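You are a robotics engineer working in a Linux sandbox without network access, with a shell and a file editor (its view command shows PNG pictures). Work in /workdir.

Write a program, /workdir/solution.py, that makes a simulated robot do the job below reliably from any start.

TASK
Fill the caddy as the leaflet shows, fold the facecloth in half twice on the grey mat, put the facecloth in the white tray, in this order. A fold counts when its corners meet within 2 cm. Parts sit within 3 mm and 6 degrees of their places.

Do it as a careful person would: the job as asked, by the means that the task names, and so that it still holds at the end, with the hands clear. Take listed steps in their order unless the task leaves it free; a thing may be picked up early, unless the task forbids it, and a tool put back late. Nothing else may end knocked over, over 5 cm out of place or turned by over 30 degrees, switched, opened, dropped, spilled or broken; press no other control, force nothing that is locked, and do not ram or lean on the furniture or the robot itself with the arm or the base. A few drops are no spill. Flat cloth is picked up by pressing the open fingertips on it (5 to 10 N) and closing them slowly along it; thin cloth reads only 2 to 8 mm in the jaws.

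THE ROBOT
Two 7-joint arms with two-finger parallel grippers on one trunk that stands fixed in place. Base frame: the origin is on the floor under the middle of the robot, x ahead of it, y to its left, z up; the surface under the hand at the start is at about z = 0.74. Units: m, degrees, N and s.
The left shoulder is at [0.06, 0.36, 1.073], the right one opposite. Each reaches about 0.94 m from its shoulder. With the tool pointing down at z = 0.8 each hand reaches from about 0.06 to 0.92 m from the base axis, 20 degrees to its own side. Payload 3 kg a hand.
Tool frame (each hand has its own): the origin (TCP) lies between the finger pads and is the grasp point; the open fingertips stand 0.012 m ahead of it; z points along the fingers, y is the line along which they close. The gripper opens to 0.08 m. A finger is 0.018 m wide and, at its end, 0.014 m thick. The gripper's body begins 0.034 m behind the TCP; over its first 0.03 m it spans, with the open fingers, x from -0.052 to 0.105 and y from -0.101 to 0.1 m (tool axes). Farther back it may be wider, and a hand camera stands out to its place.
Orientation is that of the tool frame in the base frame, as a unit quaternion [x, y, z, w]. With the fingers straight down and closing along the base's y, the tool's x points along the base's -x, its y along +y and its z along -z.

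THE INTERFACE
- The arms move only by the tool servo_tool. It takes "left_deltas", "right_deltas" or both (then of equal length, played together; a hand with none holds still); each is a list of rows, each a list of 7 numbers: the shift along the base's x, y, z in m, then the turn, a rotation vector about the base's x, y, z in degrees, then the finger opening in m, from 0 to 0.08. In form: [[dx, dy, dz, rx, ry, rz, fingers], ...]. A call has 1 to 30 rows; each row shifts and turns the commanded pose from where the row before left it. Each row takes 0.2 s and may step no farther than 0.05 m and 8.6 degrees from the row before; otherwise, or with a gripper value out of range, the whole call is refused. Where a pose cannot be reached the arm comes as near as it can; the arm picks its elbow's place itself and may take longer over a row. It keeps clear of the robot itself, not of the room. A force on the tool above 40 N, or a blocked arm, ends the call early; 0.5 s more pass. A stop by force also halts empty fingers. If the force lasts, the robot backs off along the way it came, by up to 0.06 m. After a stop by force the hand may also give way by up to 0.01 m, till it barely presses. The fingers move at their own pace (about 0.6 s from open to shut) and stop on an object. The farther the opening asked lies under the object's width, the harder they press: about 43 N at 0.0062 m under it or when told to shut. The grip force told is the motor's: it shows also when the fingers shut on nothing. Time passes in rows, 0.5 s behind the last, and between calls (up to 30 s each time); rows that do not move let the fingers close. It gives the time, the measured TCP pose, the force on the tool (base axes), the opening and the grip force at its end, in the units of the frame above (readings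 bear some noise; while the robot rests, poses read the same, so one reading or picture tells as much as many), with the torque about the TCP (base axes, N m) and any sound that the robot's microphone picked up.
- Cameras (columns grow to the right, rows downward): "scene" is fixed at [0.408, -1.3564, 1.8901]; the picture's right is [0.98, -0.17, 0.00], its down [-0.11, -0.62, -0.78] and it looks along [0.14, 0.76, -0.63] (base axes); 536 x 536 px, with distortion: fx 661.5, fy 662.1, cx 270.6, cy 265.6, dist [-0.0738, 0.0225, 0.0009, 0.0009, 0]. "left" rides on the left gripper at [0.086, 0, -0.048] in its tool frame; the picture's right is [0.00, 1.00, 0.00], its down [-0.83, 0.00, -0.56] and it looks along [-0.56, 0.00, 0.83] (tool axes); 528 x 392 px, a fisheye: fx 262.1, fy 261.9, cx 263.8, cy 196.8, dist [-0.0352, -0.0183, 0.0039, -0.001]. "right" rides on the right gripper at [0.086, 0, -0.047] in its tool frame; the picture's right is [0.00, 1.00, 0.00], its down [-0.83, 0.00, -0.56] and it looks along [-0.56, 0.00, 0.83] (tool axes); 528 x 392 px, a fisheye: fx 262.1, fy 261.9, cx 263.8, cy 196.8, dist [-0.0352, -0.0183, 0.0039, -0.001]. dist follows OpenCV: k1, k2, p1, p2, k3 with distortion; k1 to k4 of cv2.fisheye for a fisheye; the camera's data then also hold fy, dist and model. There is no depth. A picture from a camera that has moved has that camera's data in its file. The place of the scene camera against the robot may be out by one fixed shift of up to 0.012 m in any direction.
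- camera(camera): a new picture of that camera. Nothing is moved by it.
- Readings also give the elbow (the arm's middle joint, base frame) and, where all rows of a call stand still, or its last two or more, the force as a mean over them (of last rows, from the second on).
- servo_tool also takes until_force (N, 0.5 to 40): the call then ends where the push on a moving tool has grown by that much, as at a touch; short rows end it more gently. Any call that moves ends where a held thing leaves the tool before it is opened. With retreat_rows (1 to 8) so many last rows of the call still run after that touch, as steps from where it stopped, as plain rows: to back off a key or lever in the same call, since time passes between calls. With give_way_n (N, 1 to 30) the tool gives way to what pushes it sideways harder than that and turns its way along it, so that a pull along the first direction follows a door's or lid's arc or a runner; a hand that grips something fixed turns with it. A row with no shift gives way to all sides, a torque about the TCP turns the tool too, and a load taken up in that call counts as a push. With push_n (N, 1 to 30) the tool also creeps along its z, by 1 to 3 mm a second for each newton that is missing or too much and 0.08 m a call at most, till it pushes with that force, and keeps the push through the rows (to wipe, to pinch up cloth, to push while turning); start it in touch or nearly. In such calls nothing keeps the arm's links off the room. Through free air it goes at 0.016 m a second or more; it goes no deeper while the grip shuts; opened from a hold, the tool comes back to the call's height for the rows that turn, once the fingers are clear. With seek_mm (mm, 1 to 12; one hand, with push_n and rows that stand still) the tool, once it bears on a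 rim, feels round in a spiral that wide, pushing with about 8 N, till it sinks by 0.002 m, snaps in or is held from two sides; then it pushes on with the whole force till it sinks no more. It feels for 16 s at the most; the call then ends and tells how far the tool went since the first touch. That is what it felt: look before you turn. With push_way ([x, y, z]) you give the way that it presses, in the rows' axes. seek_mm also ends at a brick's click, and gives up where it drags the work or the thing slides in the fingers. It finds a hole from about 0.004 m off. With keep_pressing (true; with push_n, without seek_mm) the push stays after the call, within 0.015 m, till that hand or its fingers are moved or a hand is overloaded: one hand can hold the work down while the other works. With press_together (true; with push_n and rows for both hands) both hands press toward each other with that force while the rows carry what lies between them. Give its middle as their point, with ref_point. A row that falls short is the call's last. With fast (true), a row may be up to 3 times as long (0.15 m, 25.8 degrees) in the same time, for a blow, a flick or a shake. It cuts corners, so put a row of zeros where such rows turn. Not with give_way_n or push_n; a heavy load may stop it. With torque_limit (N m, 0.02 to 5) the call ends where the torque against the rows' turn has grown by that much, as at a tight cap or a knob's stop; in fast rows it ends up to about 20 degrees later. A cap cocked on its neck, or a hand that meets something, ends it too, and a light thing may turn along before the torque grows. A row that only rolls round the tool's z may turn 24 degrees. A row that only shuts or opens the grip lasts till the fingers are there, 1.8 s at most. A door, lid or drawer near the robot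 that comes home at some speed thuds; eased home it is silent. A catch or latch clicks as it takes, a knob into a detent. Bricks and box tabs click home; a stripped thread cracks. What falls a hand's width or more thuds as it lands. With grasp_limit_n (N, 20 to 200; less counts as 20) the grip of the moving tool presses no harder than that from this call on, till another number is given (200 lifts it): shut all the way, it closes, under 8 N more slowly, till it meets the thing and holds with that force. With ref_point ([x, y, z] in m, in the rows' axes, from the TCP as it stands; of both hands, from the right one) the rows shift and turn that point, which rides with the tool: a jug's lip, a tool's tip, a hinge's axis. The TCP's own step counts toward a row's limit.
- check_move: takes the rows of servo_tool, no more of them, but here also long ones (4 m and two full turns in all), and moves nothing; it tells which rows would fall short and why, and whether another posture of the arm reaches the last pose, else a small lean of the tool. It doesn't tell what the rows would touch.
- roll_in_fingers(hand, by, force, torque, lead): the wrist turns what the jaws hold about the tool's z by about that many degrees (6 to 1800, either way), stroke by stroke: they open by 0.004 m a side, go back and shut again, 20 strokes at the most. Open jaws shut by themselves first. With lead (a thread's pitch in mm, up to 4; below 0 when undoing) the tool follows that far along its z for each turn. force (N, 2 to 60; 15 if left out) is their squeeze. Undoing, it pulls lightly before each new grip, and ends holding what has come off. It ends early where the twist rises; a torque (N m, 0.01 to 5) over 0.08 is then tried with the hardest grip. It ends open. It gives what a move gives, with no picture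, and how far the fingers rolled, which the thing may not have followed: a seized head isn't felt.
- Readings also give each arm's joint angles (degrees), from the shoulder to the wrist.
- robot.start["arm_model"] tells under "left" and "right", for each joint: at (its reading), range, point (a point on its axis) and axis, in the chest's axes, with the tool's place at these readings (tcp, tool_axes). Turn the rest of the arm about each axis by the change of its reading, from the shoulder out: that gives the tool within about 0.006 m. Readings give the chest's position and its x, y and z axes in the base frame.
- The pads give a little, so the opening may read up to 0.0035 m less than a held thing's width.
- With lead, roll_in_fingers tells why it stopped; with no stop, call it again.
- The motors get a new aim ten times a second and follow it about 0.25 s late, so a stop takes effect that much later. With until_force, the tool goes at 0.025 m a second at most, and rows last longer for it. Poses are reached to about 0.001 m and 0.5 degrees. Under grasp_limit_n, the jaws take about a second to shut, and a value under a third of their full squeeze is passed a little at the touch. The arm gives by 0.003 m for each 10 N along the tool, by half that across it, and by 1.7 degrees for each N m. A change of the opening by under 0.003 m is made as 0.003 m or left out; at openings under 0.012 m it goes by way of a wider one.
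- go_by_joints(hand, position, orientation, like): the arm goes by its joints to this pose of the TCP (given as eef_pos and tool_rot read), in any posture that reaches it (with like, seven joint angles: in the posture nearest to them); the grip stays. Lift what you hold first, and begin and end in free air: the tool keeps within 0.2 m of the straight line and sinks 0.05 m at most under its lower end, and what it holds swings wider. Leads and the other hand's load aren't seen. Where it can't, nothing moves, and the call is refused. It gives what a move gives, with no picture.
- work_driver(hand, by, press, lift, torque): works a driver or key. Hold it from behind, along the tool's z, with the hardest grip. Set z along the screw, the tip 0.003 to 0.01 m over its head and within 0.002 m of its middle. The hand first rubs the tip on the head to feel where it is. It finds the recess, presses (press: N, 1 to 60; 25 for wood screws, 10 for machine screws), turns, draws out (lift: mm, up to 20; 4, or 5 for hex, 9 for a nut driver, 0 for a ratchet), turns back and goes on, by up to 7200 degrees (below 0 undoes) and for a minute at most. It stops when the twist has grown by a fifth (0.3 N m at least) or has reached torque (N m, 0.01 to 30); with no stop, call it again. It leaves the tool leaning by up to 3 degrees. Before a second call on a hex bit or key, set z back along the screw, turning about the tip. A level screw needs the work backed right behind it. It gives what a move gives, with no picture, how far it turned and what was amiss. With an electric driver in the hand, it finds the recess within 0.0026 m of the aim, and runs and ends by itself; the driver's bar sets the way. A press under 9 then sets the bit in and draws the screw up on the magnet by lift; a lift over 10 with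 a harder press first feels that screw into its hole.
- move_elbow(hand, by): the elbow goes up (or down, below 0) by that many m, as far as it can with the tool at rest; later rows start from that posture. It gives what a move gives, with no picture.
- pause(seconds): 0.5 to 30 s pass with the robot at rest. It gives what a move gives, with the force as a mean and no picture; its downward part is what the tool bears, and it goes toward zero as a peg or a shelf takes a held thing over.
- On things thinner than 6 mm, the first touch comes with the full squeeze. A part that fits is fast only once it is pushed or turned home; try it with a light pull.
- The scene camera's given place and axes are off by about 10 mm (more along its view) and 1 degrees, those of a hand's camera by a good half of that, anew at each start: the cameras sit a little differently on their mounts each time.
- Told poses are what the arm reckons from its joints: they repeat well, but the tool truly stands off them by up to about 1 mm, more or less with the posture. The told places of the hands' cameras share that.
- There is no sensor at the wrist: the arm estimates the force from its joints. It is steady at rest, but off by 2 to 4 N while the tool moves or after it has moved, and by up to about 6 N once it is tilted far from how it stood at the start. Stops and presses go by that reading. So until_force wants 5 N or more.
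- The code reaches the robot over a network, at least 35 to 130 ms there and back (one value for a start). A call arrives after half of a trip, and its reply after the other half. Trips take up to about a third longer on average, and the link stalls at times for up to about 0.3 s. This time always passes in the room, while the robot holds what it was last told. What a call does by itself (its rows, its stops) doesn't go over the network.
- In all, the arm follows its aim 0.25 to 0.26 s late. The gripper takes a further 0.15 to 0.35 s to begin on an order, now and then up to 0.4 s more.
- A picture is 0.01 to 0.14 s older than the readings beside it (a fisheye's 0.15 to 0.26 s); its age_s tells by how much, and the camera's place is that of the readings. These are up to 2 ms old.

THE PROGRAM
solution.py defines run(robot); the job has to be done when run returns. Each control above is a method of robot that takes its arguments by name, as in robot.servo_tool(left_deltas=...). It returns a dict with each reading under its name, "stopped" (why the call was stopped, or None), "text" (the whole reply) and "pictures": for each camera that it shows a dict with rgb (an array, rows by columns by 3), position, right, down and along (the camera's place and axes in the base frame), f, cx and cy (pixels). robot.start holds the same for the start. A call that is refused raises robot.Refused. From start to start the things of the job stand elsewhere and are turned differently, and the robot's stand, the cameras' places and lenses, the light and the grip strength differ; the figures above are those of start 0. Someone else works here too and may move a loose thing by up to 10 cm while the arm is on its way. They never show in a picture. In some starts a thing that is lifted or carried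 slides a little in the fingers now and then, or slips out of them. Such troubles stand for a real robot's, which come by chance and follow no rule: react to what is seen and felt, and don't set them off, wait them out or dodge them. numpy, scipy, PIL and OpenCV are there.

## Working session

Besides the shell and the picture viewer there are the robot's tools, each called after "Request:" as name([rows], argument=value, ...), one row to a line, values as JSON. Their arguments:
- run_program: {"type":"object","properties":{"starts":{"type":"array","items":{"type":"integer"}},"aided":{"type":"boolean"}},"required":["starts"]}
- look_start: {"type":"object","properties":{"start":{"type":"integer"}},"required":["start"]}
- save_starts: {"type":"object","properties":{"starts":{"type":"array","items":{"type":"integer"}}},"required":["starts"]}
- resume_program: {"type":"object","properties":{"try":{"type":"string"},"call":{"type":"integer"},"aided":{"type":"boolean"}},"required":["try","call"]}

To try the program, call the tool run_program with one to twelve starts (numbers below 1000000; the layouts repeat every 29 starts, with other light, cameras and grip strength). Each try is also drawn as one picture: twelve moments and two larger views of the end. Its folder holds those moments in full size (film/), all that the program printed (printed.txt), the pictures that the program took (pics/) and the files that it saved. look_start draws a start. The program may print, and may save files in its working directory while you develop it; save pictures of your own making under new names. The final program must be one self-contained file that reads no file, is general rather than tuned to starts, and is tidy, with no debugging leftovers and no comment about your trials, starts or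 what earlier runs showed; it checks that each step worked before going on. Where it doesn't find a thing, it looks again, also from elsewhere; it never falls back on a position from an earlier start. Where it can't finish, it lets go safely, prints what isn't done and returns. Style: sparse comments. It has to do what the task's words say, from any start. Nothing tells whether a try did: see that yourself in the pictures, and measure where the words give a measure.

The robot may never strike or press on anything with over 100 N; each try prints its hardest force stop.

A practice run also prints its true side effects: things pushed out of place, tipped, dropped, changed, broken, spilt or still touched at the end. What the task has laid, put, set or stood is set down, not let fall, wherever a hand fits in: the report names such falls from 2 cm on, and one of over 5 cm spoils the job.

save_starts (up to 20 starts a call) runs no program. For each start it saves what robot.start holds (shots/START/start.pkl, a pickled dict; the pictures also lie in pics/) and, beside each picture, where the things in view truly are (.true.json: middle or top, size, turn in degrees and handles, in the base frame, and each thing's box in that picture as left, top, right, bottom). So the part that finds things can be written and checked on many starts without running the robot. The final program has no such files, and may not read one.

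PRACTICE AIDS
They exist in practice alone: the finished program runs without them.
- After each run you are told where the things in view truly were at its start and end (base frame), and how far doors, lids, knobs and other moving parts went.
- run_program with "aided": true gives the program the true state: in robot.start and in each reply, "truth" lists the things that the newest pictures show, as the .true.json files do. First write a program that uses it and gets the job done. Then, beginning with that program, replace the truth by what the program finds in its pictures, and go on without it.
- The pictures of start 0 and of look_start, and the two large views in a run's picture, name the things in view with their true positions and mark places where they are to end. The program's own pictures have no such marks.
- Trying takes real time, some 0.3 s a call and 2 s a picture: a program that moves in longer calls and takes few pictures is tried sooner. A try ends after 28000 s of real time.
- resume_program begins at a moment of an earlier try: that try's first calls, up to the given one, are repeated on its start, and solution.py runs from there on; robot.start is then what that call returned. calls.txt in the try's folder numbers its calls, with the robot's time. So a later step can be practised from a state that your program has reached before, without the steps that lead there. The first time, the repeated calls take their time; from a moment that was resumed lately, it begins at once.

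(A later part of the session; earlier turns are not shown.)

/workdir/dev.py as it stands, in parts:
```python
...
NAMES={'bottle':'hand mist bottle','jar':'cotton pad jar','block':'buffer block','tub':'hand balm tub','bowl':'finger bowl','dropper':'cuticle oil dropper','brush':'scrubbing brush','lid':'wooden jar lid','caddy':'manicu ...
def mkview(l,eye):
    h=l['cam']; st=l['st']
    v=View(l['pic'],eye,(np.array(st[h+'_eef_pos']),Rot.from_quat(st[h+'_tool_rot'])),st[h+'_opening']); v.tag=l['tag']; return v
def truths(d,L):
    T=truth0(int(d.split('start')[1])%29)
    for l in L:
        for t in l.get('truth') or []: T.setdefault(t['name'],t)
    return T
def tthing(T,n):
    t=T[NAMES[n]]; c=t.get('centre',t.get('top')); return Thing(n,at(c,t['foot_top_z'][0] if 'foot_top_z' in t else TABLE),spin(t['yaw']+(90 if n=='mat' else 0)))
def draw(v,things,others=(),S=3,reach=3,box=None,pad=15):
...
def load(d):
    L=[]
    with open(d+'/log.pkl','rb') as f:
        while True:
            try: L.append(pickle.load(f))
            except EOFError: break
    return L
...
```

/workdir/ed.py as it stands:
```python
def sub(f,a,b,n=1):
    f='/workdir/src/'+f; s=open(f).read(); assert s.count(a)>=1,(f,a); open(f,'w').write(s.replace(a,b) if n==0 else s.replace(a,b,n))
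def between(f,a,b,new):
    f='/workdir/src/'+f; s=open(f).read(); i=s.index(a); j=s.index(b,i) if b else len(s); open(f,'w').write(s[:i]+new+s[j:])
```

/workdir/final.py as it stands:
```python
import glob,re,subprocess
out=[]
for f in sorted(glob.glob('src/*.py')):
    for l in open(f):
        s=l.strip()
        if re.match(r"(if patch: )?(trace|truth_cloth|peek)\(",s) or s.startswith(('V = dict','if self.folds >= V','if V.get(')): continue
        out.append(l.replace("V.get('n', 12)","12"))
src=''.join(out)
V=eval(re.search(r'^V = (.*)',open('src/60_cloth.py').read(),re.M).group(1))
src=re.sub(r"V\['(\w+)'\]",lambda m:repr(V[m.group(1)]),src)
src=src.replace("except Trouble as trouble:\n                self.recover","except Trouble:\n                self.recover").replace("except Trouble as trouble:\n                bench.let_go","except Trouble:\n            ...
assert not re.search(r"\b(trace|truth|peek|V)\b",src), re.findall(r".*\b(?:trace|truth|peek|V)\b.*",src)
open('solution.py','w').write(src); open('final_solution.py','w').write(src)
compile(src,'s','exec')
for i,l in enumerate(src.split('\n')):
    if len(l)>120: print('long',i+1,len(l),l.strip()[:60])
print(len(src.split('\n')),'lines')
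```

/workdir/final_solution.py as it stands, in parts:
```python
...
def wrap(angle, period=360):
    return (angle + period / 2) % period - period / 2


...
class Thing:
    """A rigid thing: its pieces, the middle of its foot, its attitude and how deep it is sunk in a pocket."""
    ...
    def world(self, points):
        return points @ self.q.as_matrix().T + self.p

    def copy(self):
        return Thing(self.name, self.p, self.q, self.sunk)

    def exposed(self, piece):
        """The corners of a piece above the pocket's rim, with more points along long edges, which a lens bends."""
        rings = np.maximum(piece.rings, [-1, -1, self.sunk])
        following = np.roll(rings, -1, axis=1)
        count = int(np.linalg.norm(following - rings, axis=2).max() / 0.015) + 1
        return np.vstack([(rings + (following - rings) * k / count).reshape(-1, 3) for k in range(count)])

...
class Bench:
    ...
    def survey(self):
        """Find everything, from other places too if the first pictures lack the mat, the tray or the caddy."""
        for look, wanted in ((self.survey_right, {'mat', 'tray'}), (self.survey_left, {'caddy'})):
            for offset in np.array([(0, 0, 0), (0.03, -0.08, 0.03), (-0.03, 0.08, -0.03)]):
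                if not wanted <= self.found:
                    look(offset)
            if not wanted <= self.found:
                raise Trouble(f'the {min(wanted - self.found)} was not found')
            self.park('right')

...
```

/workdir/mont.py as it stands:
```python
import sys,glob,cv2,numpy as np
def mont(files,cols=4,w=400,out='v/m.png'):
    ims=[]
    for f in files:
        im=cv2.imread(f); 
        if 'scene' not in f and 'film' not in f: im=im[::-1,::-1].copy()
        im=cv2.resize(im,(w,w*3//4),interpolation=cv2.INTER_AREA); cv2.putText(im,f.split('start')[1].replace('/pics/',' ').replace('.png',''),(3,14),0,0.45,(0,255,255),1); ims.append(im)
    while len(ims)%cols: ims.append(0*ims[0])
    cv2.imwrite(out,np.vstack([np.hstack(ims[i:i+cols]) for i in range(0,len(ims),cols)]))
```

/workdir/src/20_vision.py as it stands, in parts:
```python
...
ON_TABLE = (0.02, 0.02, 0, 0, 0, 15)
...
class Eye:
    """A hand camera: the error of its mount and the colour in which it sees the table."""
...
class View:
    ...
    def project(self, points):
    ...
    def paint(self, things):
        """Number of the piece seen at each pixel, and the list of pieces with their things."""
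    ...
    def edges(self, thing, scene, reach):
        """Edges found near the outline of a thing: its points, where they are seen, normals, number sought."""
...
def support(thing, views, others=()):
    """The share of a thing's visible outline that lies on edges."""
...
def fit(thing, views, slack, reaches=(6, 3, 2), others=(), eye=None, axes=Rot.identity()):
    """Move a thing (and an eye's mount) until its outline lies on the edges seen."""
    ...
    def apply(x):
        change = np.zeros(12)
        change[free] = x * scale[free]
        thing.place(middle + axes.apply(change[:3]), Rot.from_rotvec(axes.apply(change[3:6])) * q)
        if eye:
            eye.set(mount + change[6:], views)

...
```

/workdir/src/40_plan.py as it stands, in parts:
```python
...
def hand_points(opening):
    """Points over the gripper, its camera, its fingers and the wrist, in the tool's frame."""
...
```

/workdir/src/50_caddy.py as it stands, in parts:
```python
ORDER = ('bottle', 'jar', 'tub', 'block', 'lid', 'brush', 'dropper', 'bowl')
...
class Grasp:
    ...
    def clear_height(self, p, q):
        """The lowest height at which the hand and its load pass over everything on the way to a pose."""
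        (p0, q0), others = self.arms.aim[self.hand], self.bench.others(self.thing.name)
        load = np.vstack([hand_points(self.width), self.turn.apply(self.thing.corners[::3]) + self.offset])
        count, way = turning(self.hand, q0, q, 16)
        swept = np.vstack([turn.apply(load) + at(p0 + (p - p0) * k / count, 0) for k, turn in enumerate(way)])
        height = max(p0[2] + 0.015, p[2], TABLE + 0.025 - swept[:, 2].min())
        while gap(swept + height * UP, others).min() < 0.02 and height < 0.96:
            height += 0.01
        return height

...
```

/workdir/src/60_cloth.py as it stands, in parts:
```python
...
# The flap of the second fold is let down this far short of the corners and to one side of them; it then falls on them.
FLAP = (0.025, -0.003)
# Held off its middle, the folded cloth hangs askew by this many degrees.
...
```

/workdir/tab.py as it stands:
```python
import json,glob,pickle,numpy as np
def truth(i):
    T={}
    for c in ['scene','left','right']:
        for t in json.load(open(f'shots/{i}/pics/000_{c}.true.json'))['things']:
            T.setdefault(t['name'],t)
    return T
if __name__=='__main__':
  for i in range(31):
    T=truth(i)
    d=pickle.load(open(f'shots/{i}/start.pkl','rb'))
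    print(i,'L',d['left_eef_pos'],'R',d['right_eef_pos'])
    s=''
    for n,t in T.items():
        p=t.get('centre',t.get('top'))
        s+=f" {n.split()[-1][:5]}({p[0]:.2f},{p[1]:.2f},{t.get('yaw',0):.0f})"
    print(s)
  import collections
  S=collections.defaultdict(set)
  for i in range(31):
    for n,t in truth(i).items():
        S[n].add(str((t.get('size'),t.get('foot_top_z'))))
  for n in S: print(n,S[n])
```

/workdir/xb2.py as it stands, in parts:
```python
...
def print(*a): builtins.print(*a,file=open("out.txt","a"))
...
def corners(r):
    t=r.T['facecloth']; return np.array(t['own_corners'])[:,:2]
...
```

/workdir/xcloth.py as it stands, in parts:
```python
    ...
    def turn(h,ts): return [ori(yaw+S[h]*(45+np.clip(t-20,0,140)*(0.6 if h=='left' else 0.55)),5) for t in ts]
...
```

```bash
cd /workdir; grep -E "measure|down|seek|seen|there" runs/098_start2012/out.txt | cut -c1-90 | head -48; cat > t100.py <<'E'
from dev import *
for s in sys.argv[2:]:
  d=f'runs/{sys.argv[1]}_start{s}'; L=load(d); print(s,'eye',L[-1]['eye']['left'][0]*1000,L[-1]['eye']['left'][1])
  for i,l in enumerate(L):
    if l['tag'] in('put_in',):
        t=[t for t in l['truth'] or [] if t['name']=='manicure caddy']
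        if t and 'caddy' in l['things']:
            p,q=l['things']['caddy']; print(' ',l['thing'],(p[:2]-t[0]['centre'][:2])*1000,round(wrap(Thing('caddy',p,Rot.from_quat(q)).yaw-t[0]['yaw']),2),end=';')
  print()
E
python3 t100.py 098 2012 2004 2010
```

```text
52.4 there bottle 0.959 0.965 [-0.   0.8  0. ]
63.4 measure bottle 0.965 [-0.3 -0.   0. ]
67.5 down bottle 0 [-0.2 -0.1 11.2] -0.156
71.1 down bottle 1 [ 0.3  0.1 12. ] -0.156
74.6 down bottle 2 [-0.4  0.2 11.1] -0.156
78.2 down bottle 3 [-0.3 -0.1 11.3] -0.156
81.7 down bottle 4 [ 1.9 -0.3 12.4] -0.156
85.0 down bottle 5 [-0.2  0.9 11.4] -0.156
89.6 down bottle 6 [-1.6  0.1 -0.7] -0.156
93.1 seen bottle 0.945 0.562 1.391 0.378
98.3 there jar 0.933 0.933 [-1.2  1.6  0. ]
111.6 measure jar 0.903 [-0.1  0.1  0. ]
115.6 down jar 0 [-0.1  0.9 11.7] 38.98
133.5 seek jar [-6.1 -3.   0.8]
137.4 seen jar 0.959 0.495 1.386 0.218
142.2 there tub 0.908 0.922 [-0.4  1.7  0. ]
153.2 measure tub 0.863 [-0.  0.  0.]
157.2 down tub 0 [ 0.5  0.3 12. ] -34.045
160.2 seek tub [-0.1 -0.4  0.5]
163.7 seen tub 0.917 0.629 0.47 0.409
169.0 there block 0.993 0.993 [-0.6  1.6  0. ]
183.3 measure block 0.595 [ 0.1 -1.4  0. ]
187.2 down block 0 [ 0.5 -0.7 16.8] 0.242
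204.3 seek block [-2.  -0.7 14. ]
208.5 down block 1 [ 1.   1.1 14.1] -0.244
212.3 down block 2 [-1.   0.3 14.1] 0.242
216.1 down block 3 [-0.1 -1.  14.4] 0.242
219.8 down block 4 [ 1.4  0.5 14.2] -0.244
237.0 seek block [ 1.   4.  11.8]
268.3 there block 1.0 1.0 [-0.   0.6  0. ]
283.3 measure block 0.565 [-0.   0.2  0. ]
288.8 down block 0 [0.  0.3 0.1] 0.119
292.5 seen block 0.992 0.653 1.445 0.655
302.9 there lid 0.975 0.951 [-0.2  0.   0. ]
318.6 measure lid 0.947 [0.7 0.  0. ]
323.5 down lid 0 [ 0.5  0.1 -0.3] -44.604
327.0 seen lid 0.96 0.338 0.405 0.238
331.8 there brush 0.933 0.933 [-0.7  1.4  0. ]
342.8 measure brush 1.0 [0.4 0.  0. ]
346.7 down brush 0 [-0.2 -0.5  5.5] 0.061
364.5 seek brush [-7.6  7.   0.3]
368.9 seen brush 1.0 0.941 1.388 0.25
373.1 there dropper 0.931 0.937 [-0.8  1.1  0. ]
383.4 measure dropper 0.915 [0.4 0.  0. ]
387.3 down dropper 0 [ 0.4 -0.  11.4] 0.644
392.0 down dropper 1 [-0.2  0.9  0.4] 0.644
395.7 seen dropper 0.957 0.577 0.964 0.312
400.7 there bowl 0.692 0.682 [-1.1  1.8  0. ]
2012 eye [-1.04 -4.53 10.97  0.36  1.91  0.43] [ 0.16 -0.06  5.  ]
  bottle [ 0.81 -0.56] 0.54;  jar [5.03 2.74] 2.41;  tub [-0.52  0.02] 0.42;  block [-0.36 -0.71] 0.24;  lid [ 0.41 -0.5 ] 0.44;  brush [ 3.81 -4.94] 2.58;  dropper [-0.23 -0.1 ] 0.23;  bowl [-0.15  0.12] 0.03;
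2004 eye [-2.39  1.62  3.08 -4.89  9.02 -8.2 ] [ 0.19 -0.07  5.35]
  bottle [0.32 1.2 ] 0.09;  jar [ 0.61 -3.09] 0.03;  tub [0.26 1.36] -0.06;  block [0.99 0.81] -0.01;  lid [0.28 1.31] 0.01;  brush [-0.08  2.52] -0.13;  dropper [-0.24  1.39] -0.47;  bowl [-0.06  1.64] -0.53;
2010 eye [  1.89   1.3   -3.98  -7.21  -4.04 -11.92] [ 0.17 -0.05  5.08]
  bottle [0.49 0.52] -0.08;  jar [-3.3  0.1] 1.92;  tub [-0.2  -0.15] 0.31;  block [0.17 0.11] 0.13;  lid [-0.2  -0.07] 0.24;  brush [-0.04 -0.15] 0.13;  dropper [-0.07 -0.36] 0.2;  bowl [-0.28  0.16] 0.15;
```

```bash
cd /workdir; awk '$1>215 && $1<290' runs/098_start2004/out.txt | cut -c1-170; cat > t101.py <<'E'
from dev import *
from mont import mont as M
d='runs/098_start2004'; L=load(d); ims=[]
for i,l in enumerate(L):
    if l['thing'] in('brush','dropper') and len(ims)<8:
        t=[t for t in l['truth'] or [] if t['name']==NAMES['dropper']]
        print(i,l['tag'],l['thing'],t and t[0]['centre'])
        ims.append(cv2.resize(l['pic']['rgb'][::-1,::-1,::-1],None,fx=.7,fy=.7,interpolation=cv2.INTER_AREA))
cv2.imwrite('v/m.png',np.vstack([np.hstack(ims[:4]),np.hstack(ims[4:8])]))
E
python3 t101.py
```

```text
217.8   pic 29 call 113 take lid
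217.8 there lid 0.965 0.965 [0.7 1.3 0. ]
224.0 carry lid 859.9
229.8   pic 30 call 120 seat lid
229.8 measure lid 0.728 [ 0.2 -0.   0. ]
234.3 down lid 0 [ 0.4  0.3 -0.1] -17.432
238.4   pic 31 call 125 put_in lid
238.4 seen lid 0.929 0.338 0.882 0.269
238.4 plan brush (0.026, 0.066, 90, -0.004) 0.015 0.008
243.3   pic 32 call 128 take brush
243.3 there brush 0.826 1.0 [-1.7  2.7  0. ]
249.7 carry brush 792.0
253.8   pic 33 call 135 seat brush
253.8 measure brush 0.83 [-0.9  0.1  0. ]
257.9 down brush 0 [ 0.2 -0.1  4.9] 0.197
265.6   call 138 seat l [0.7309, 0.1574, 0.7838] F[-1.3, -3.2, 3.3] op0.0633 g22.8 stopped in row 2 (left hand): it sank and bears again, or is
265.6 seek brush [-0.9 -1.6 -0.3]
269.2   pic 34 call 141 put_in brush
269.2 seen brush 0.889 0.842 1.263 0.235
269.2 plan dropper (0.055, 0.015, 0, 0) 0.031 0.017
273.4   pic 35 call 144 take dropper
273.4 there dropper 0.474 0.453 [-0.5  0.6  0. ]
273.4 TROUBLE the dropper has moved
277.4   pic 36 call 146 find dropper
280.3   pic 37 call 148 find dropper
283.3   pic 38 call 150 find dropper
283.3 find dropper 0.0 0.0 0.704 [688.5 150.4 765.6] 62.725
283.3 stand_up dropper [688.5 150.4 765.6] 62.725 0 (0.055, 0.015, 0, 0) -0.004 0.02 -0.016 0.04 [565.7 490.  740. ] [-0.4 -0.1 -0.9] [ 0.6  0.2 -0.8]
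283.3 stand_up dropper [688.5 150.4 765.6] 62.725 90 (0.055, 0.015, 0, 0) -0.003 0.004 -0.01 0.013 [565.7 130.  752.8] [-0.2 -0.  -1. ] [-0.6  0.3 -0.8]
32 take brush [0.657, 0.135, 0.775]
33 seat brush [0.69, 0.147, 0.767]
34 put_in brush [0.69, 0.15, 0.767]
35 take dropper [0.69, 0.15, 0.767]
36 find dropper [0.69, 0.15, 0.767]
37 find dropper [0.69, 0.15, 0.767]
38 find dropper [0.69, 0.15, 0.767]
39 find dropper [0.588, 0.115, 0.753]
```

View /workdir/v/m.png

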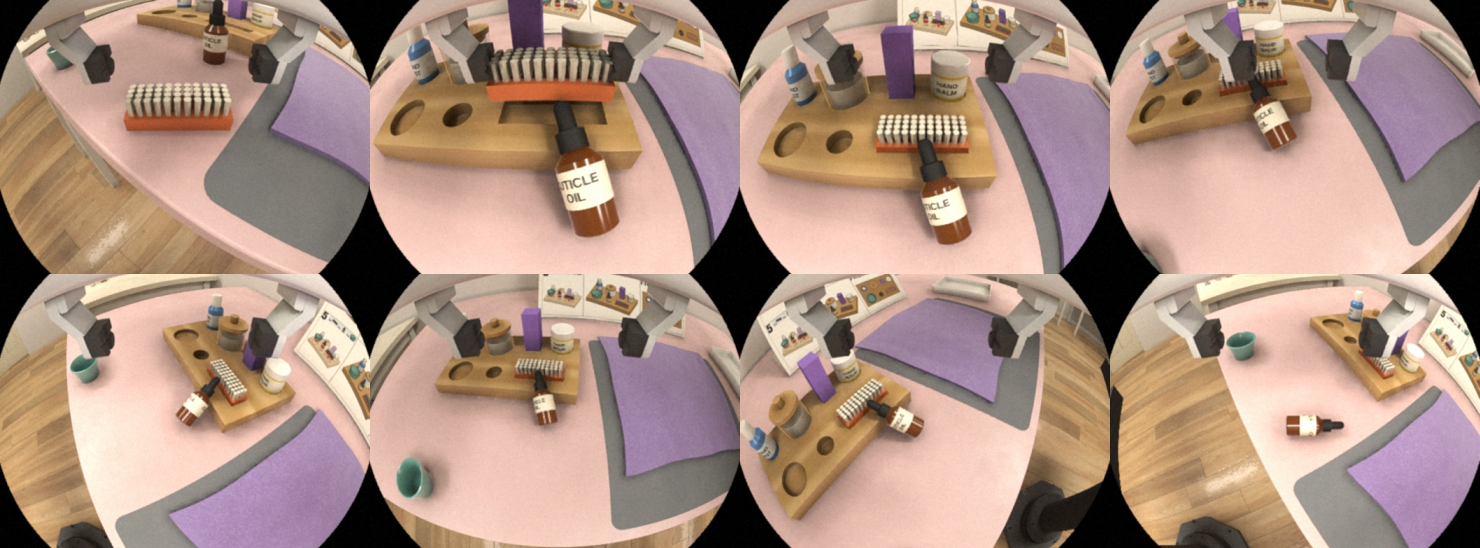

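```bash
cd /workdir; cat > t102.py <<'E'
from dev import *
for s in sys.argv[2:]:
  d=f'runs/{sys.argv[1]}_start{s}'; L=load(d); T=truth0(int(s)%29)
  l=next(l for l in L if l['tag']=='take'); print(s,{n:((l['things'][n][0][:2]-T[NAMES[n]]['centre'][:2])*1000).round(1).tolist() if n in l['things'] else None for n in (*ORDER,'caddy')})
  if s=='2004': print([ (i,(l['things']['dropper'][0]*1000).round().tolist() if 'dropper' in l['things'] else None) for i,l in enumerate(L) if i in (12,20,32)])
E
python3 t102.py 098 2001 2003 2004 2005 2006 2007 2008 2009 2010 2011 2012
```

```text
2001 {'bottle': [-0.5, -0.6], 'jar': [-0.0, -1.0], 'tub': [0.9, -0.8], 'block': [1.1, -0.8], 'lid': [1.2, -1.0], 'brush': [0.9, -1.9], 'dropper': [-0.4, -1.1], 'bowl': [-0.1, -1.5], 'caddy': [0.1, -1.1]}
2003 {'bottle': [-0.9, 1.0], 'jar': [-0.6, 1.0], 'tub': [-0.3, 0.8], 'block': [-0.7, 0.3], 'lid': [-0.2, 0.9], 'brush': [-0.0, 1.0], 'dropper': [-0.3, 1.0], 'bowl': [-0.1, 0.9], 'caddy': [-0.5, 0.9]}
2004 {'bottle': [-0.1, 0.5], 'jar': [0.3, 1.3], 'tub': [-0.1, 0.7], 'block': [0.2, 1.5], 'lid': [0.9, 2.0], 'brush': [6.1, 7.5], 'dropper': [-0.3, 1.3], 'bowl': [0.3, 1.8], 'caddy': [0.4, 1.2]}
[(12, [657.0, 136.0, 740.0]), (20, [657.0, 136.0, 740.0]), (32, [657.0, 136.0, 740.0])]
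2005 {'bottle': [-1.0, 0.5], 'jar': [-0.2, 1.4], 'tub': [-0.2, 0.7], 'block': [-0.3, 0.7], 'lid': [0.1, 1.4], 'brush': [0.2, 0.6], 'dropper': [-0.5, 0.8], 'bowl': [-0.7, 1.3], 'caddy': [-0.6, 0.1]}
2006 {'bottle': [0.2, 0.5], 'jar': [0.3, 0.8], 'tub': [-0.1, -0.3], 'block': [-0.1, -0.0], 'lid': [-0.1, 0.0], 'brush': [-0.7, 0.8], 'dropper': [0.3, -0.0], 'bowl': [-0.7, 0.2], 'caddy': [-0.6, 0.3]}
2007 {'bottle': [0.4, 0.1], 'jar': [0.6, 0.1], 'tub': [0.2, -0.3], 'block': [0.1, -0.6], 'lid': [0.0, -0.0], 'brush': [0.2, -0.2], 'dropper': [0.1, 0.1], 'bowl': [1.6, 0.0], 'caddy': [0.0, 0.2]}
2008 {'bottle': [-0.7, -0.4], 'jar': [-0.5, 0.2], 'tub': [-0.8, -0.6], 'block': [-0.7, 0.3], 'lid': [0.3, 1.0], 'brush': [-1.9, 0.0], 'dropper': [0.3, 0.2], 'bowl': [0.1, 0.8], 'caddy': [-0.1, -0.2]}
2009 {'bottle': [-0.9, -0.6], 'jar': [-1.7, -0.6], 'tub': [-1.4, -0.7], 'block': [-1.5, -0.8], 'lid': [-0.3, -0.2], 'brush': [-0.7, -0.5], 'dropper': [-1.6, -0.8], 'bowl': [-1.1, -0.3], 'caddy': [-0.8, -0.5]}
2010 {'bottle': [-0.2, 0.0], 'jar': [0.4, -0.1], 'tub': [0.3, -0.1], 'block': [0.6, 0.6], 'lid': [1.0, 2.1], 'brush': [0.1, 0.1], 'dropper': [0.3, 0.3], 'bowl': [1.3, -0.3], 'caddy': [0.8, 0.2]}
2011 {'bottle': [-0.4, 0.0], 'jar': [0.4, 0.2], 'tub': [-0.4, 0.9], 'block': [0.6, 0.8], 'lid': [2.2, -0.2], 'brush': [0.4, -0.2], 'dropper': [0.1, 0.3], 'bowl': [0.1, 1.0], 'caddy': [-0.2, 0.7]}
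2012 {'bottle': [-0.7, -0.6], 'jar': [-0.1, -2.0], 'tub': [-0.3, -1.3], 'block': [0.3, -1.0], 'lid': [0.0, 0.1], 'brush': [0.4, -0.7], 'dropper': [-0.1, -1.6], 'bowl': [-0.2, -3.3], 'caddy': [0.1, -0.6]}
```

```bash
cd /workdir; python3 - <<'E'
from ed import *
sub('50_caddy.py',"""        load = np.vstack([hand_points(self.width), self.turn.apply(self.thing.corners[::3]) + self.offset])
""","""        edges = [self.turn.apply(self.thing.exposed(piece)) + self.offset for piece in self.thing.pieces]
        load = np.vstack([hand_points(self.width), *edges])
""")
sub('60_cloth.py',"FLAP = (0.025, -0.003)","FLAP = (0.0245, -0.004)")
E
cat > t103.py <<'E'
from dev import *
def rms(t,views):
    r=np.concatenate([((v.project(t.world(a))-b)*n).sum(1) for v in views for a,b,n,_ in [v.edges(t,v.paint([t]),2)]]); return np.sqrt(np.mean(np.minimum(r*r,1))),len(r)
for s in sys.argv[2:]:
  d=f'runs/{sys.argv[1]}_start{s}'; L=load(d); T=truths(d,L)
  ids=[i for i,l in enumerate(L) if l['tag']=='survey_left']; eye=Eye(); eye.error,eye.table=L[-1]['eye']['left']
  views=[mkview(L[i],eye) for i in ids]; l=next(l for l in L if l['tag']=='take'); p,q=l['things']['caddy']; c=Thing('caddy',p,Rot.from_quat(q)); tt=tthing(T,'caddy')
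  def rep(tag): print(s,tag,(c.p-tt.p)[:2]*1000,round(wrap(c.yaw-tt.yaw),2),eye.error*1000,round(support(c,views),3),rms(c,views))
  rep('as run')
  for k in range(3): fit(c,views,ON_TABLE,(3,2,2),eye=eye); rep('refit')
  ims=[draw(v,[c],S=2) for v in views[3:]]
  c=tt.copy()
  for k in range(2): fit(c,views,(1e-5,1e-5,0,0,0,1e-3),(4,3,2,2),eye=eye)
  rep('truth')
H=max(i.shape[0] for i in ims); cv2.imwrite('v/m.png',np.hstack([np.pad(i,((0,H-i.shape[0]),(0,0),(0,0))) for i in ims]))
E
python3 t103.py 098 2010 2004 2012
```

```text
2010 as run [0.75 0.16] -0.07 [  1.89   1.3   -3.98  -7.21  -4.04 -11.92] 0.978 (np.float64(0.313926485459012), 2278)
2010 refit [0.75 0.16] -0.07 [  1.89   1.3   -3.98  -7.21  -4.05 -11.94] 0.978 (np.float64(0.3142049200553389), 2279)
2010 refit [0.75 0.16] -0.07 [  1.89   1.3   -3.98  -7.21  -4.05 -11.94] 0.978 (np.float64(0.3141394040188549), 2279)
2010 refit [0.75 0.16] -0.07 [  1.89   1.3   -3.98  -7.21  -4.05 -11.94] 0.978 (np.float64(0.31420293860982357), 2279)
2010 truth [0.76 0.2 ] -0.0 [  1.92   1.32  -3.99  -7.1   -4.06 -12.94] 0.978 (np.float64(0.3145485477574383), 2279)
2004 as run [0.37 1.19] 0.09 [-2.39  1.62  3.08 -4.89  9.02 -8.2 ] 0.96 (np.float64(0.3747849623237058), 2311)
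2004 refit [0.37 1.19] 0.09 [-2.4   1.62  3.08 -4.89  9.04 -8.21] 0.959 (np.float64(0.37474462965323074), 2311)
2004 refit [0.38 1.19] 0.09 [-2.4   1.63  3.08 -4.88  9.04 -8.2 ] 0.96 (np.float64(0.3743543973037042), 2311)
2004 refit [0.38 1.19] 0.09 [-2.4   1.63  3.08 -4.88  9.04 -8.2 ] 0.96 (np.float64(0.37435505069862807), 2311)
2004 truth [0.36 1.15] 0.0 [-2.34  1.51  3.09 -5.37  8.68 -7.22] 0.963 (np.float64(0.37348082520454634), 2311)
2012 as run [ 0.14 -0.6 ] 0.53 [-1.04 -4.53 10.97  0.36  1.91  0.43] 0.977 (np.float64(0.35430576993900864), 2429)
2012 refit [ 0.14 -0.6 ] 0.53 [-1.04 -4.53 10.97  0.36  1.91  0.43] 0.977 (np.float64(0.3543322839014526), 2429)
2012 refit [ 0.14 -0.6 ] 0.53 [-1.04 -4.53 10.97  0.36  1.91  0.43] 0.977 (np.float64(0.3543094423510745), 2429)
2012 refit [ 0.14 -0.6 ] 0.53 [-1.04 -4.53 10.97  0.36  1.91  0.44] 0.977 (np.float64(0.35440430304071374), 2429)
2012 truth [ 0.11 -0.76] 0.0 [-1.2  -4.5  10.96  0.6   2.27  8.86] 0.972 (np.float64(0.39800635892735997), 2431)
```

```bash
cd /workdir/src && ls && python3 final.py && wc /workdir/solution.py && ls /workdir/runs | tail -5
```

```text
10_shapes.py
20_vision.py
25_search.py
30_arms.py
40_plan.py
45_bench.py
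50_caddy.py
55_outline.py
60_cloth.py
90_run.py
python3.13: can't open file '/workdir/src/final.py': [Errno 2] No such file or directory
```

```bash
cd /workdir && ls && cat final.py && python3 final.py && wc /workdir/solution.py && ls /workdir/runs | tail -5
```

```text
__pycache__
ba.py
ba2.py
cam.py
col.py
corr0L.npy
crop.py
dev.py
e1.py
e2.py
e3.py
e5.py
ed.py
final.py
final_solution.py
good_093.py
last.sh
mg.py
mk.sh
mkx.py
mkx2.py
mont.py
pics
r1.py
r2.py
runs
sc.py
sd.py
shots
show.py
showm.py
sideview.py
sm.py
sol_keep.py
solution.py
sp.py
src
src_old1
src_old2
src_old3
src_old4
src_old5
src_old6
start0
sv.py
sv2.py
sv3.py
t.py
t1.py
t10.py
t100.py
t101.py
t102.py
t103.py
t11.py
t12.py
t13.py
t14.py
t15.py
t16.py
t17.py
t18.py
t19.py
t2.py
t20.py
t21.py
t22.py
t23.py
t24.py
t3.py
t30.py
t31.py
t32.py
t33.py
t34.py
t35.py
t36.py
t37.py
t4.py
t40.py
t41.py
t42.py
t43.py
t44.py
t45.py
t46.py
t47.py
t48.py
t49.py
t5.py
t6.py
t7.py
t8.py
t9.py
t96.py
t98.py
t99.py
tab.py
tail.py
tr.py
trace.py
tt.sh
tv.py
tv2.py
v
vw.py
x1.py
x10.py
x2.py
x3.py
x4.py
x5.py
x6.py
x7.py
x8.py
x9.py
xb2.py
xbase.py
xc.py
xcloth.py
xkey.py
xo.py
xr.py
xs.py
xs0.py
import glob,re,subprocess
out=[]
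for f in sorted(glob.glob('src/*.py')):
    for l in open(f):
        s=l.strip()
        if re.match(r"(if patch: )?(trace|truth_cloth|peek)\(",s) or s.startswith(('V = dict','if self.folds >= V','if V.get(')): continue
        out.append(l.replace("V.get('n', 12)","12"))
src=''.join(out)
V=eval(re.search(r'^V = (.*)',open('src/60_cloth.py').read(),re.M).group(1))
src=re.sub(r"V\['(\w+)'\]",lambda m:repr(V[m.group(1)]),src)
src=src.replace("except Trouble as trouble:\n                self.recover","except Trouble:\n                self.recover").replace("except Trouble as trouble:\n                bench.let_go","except Trouble:\n                bench.let_go")
assert not re.search(r"\b(trace|truth|peek|V)\b",src), re.findall(r".*\b(?:trace|truth|peek|V)\b.*",src)
open('solution.py','w').write(src); open('final_solution.py','w').write(src)
compile(src,'s','exec')
for i,l in enumerate(src.split('\n')):
    if len(l)>120: print('long',i+1,len(l),l.strip()[:60])
print(len(src.split('\n')),'lines')
long 1529 121 print(f'Stopped, as {trouble}. Not done:', '; '.join([*undon
1534 lines
 1533  9339 77619 /workdir/solution.py
098_start2008
098_start2009
098_start2010
098_start2011
098_start2012
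```

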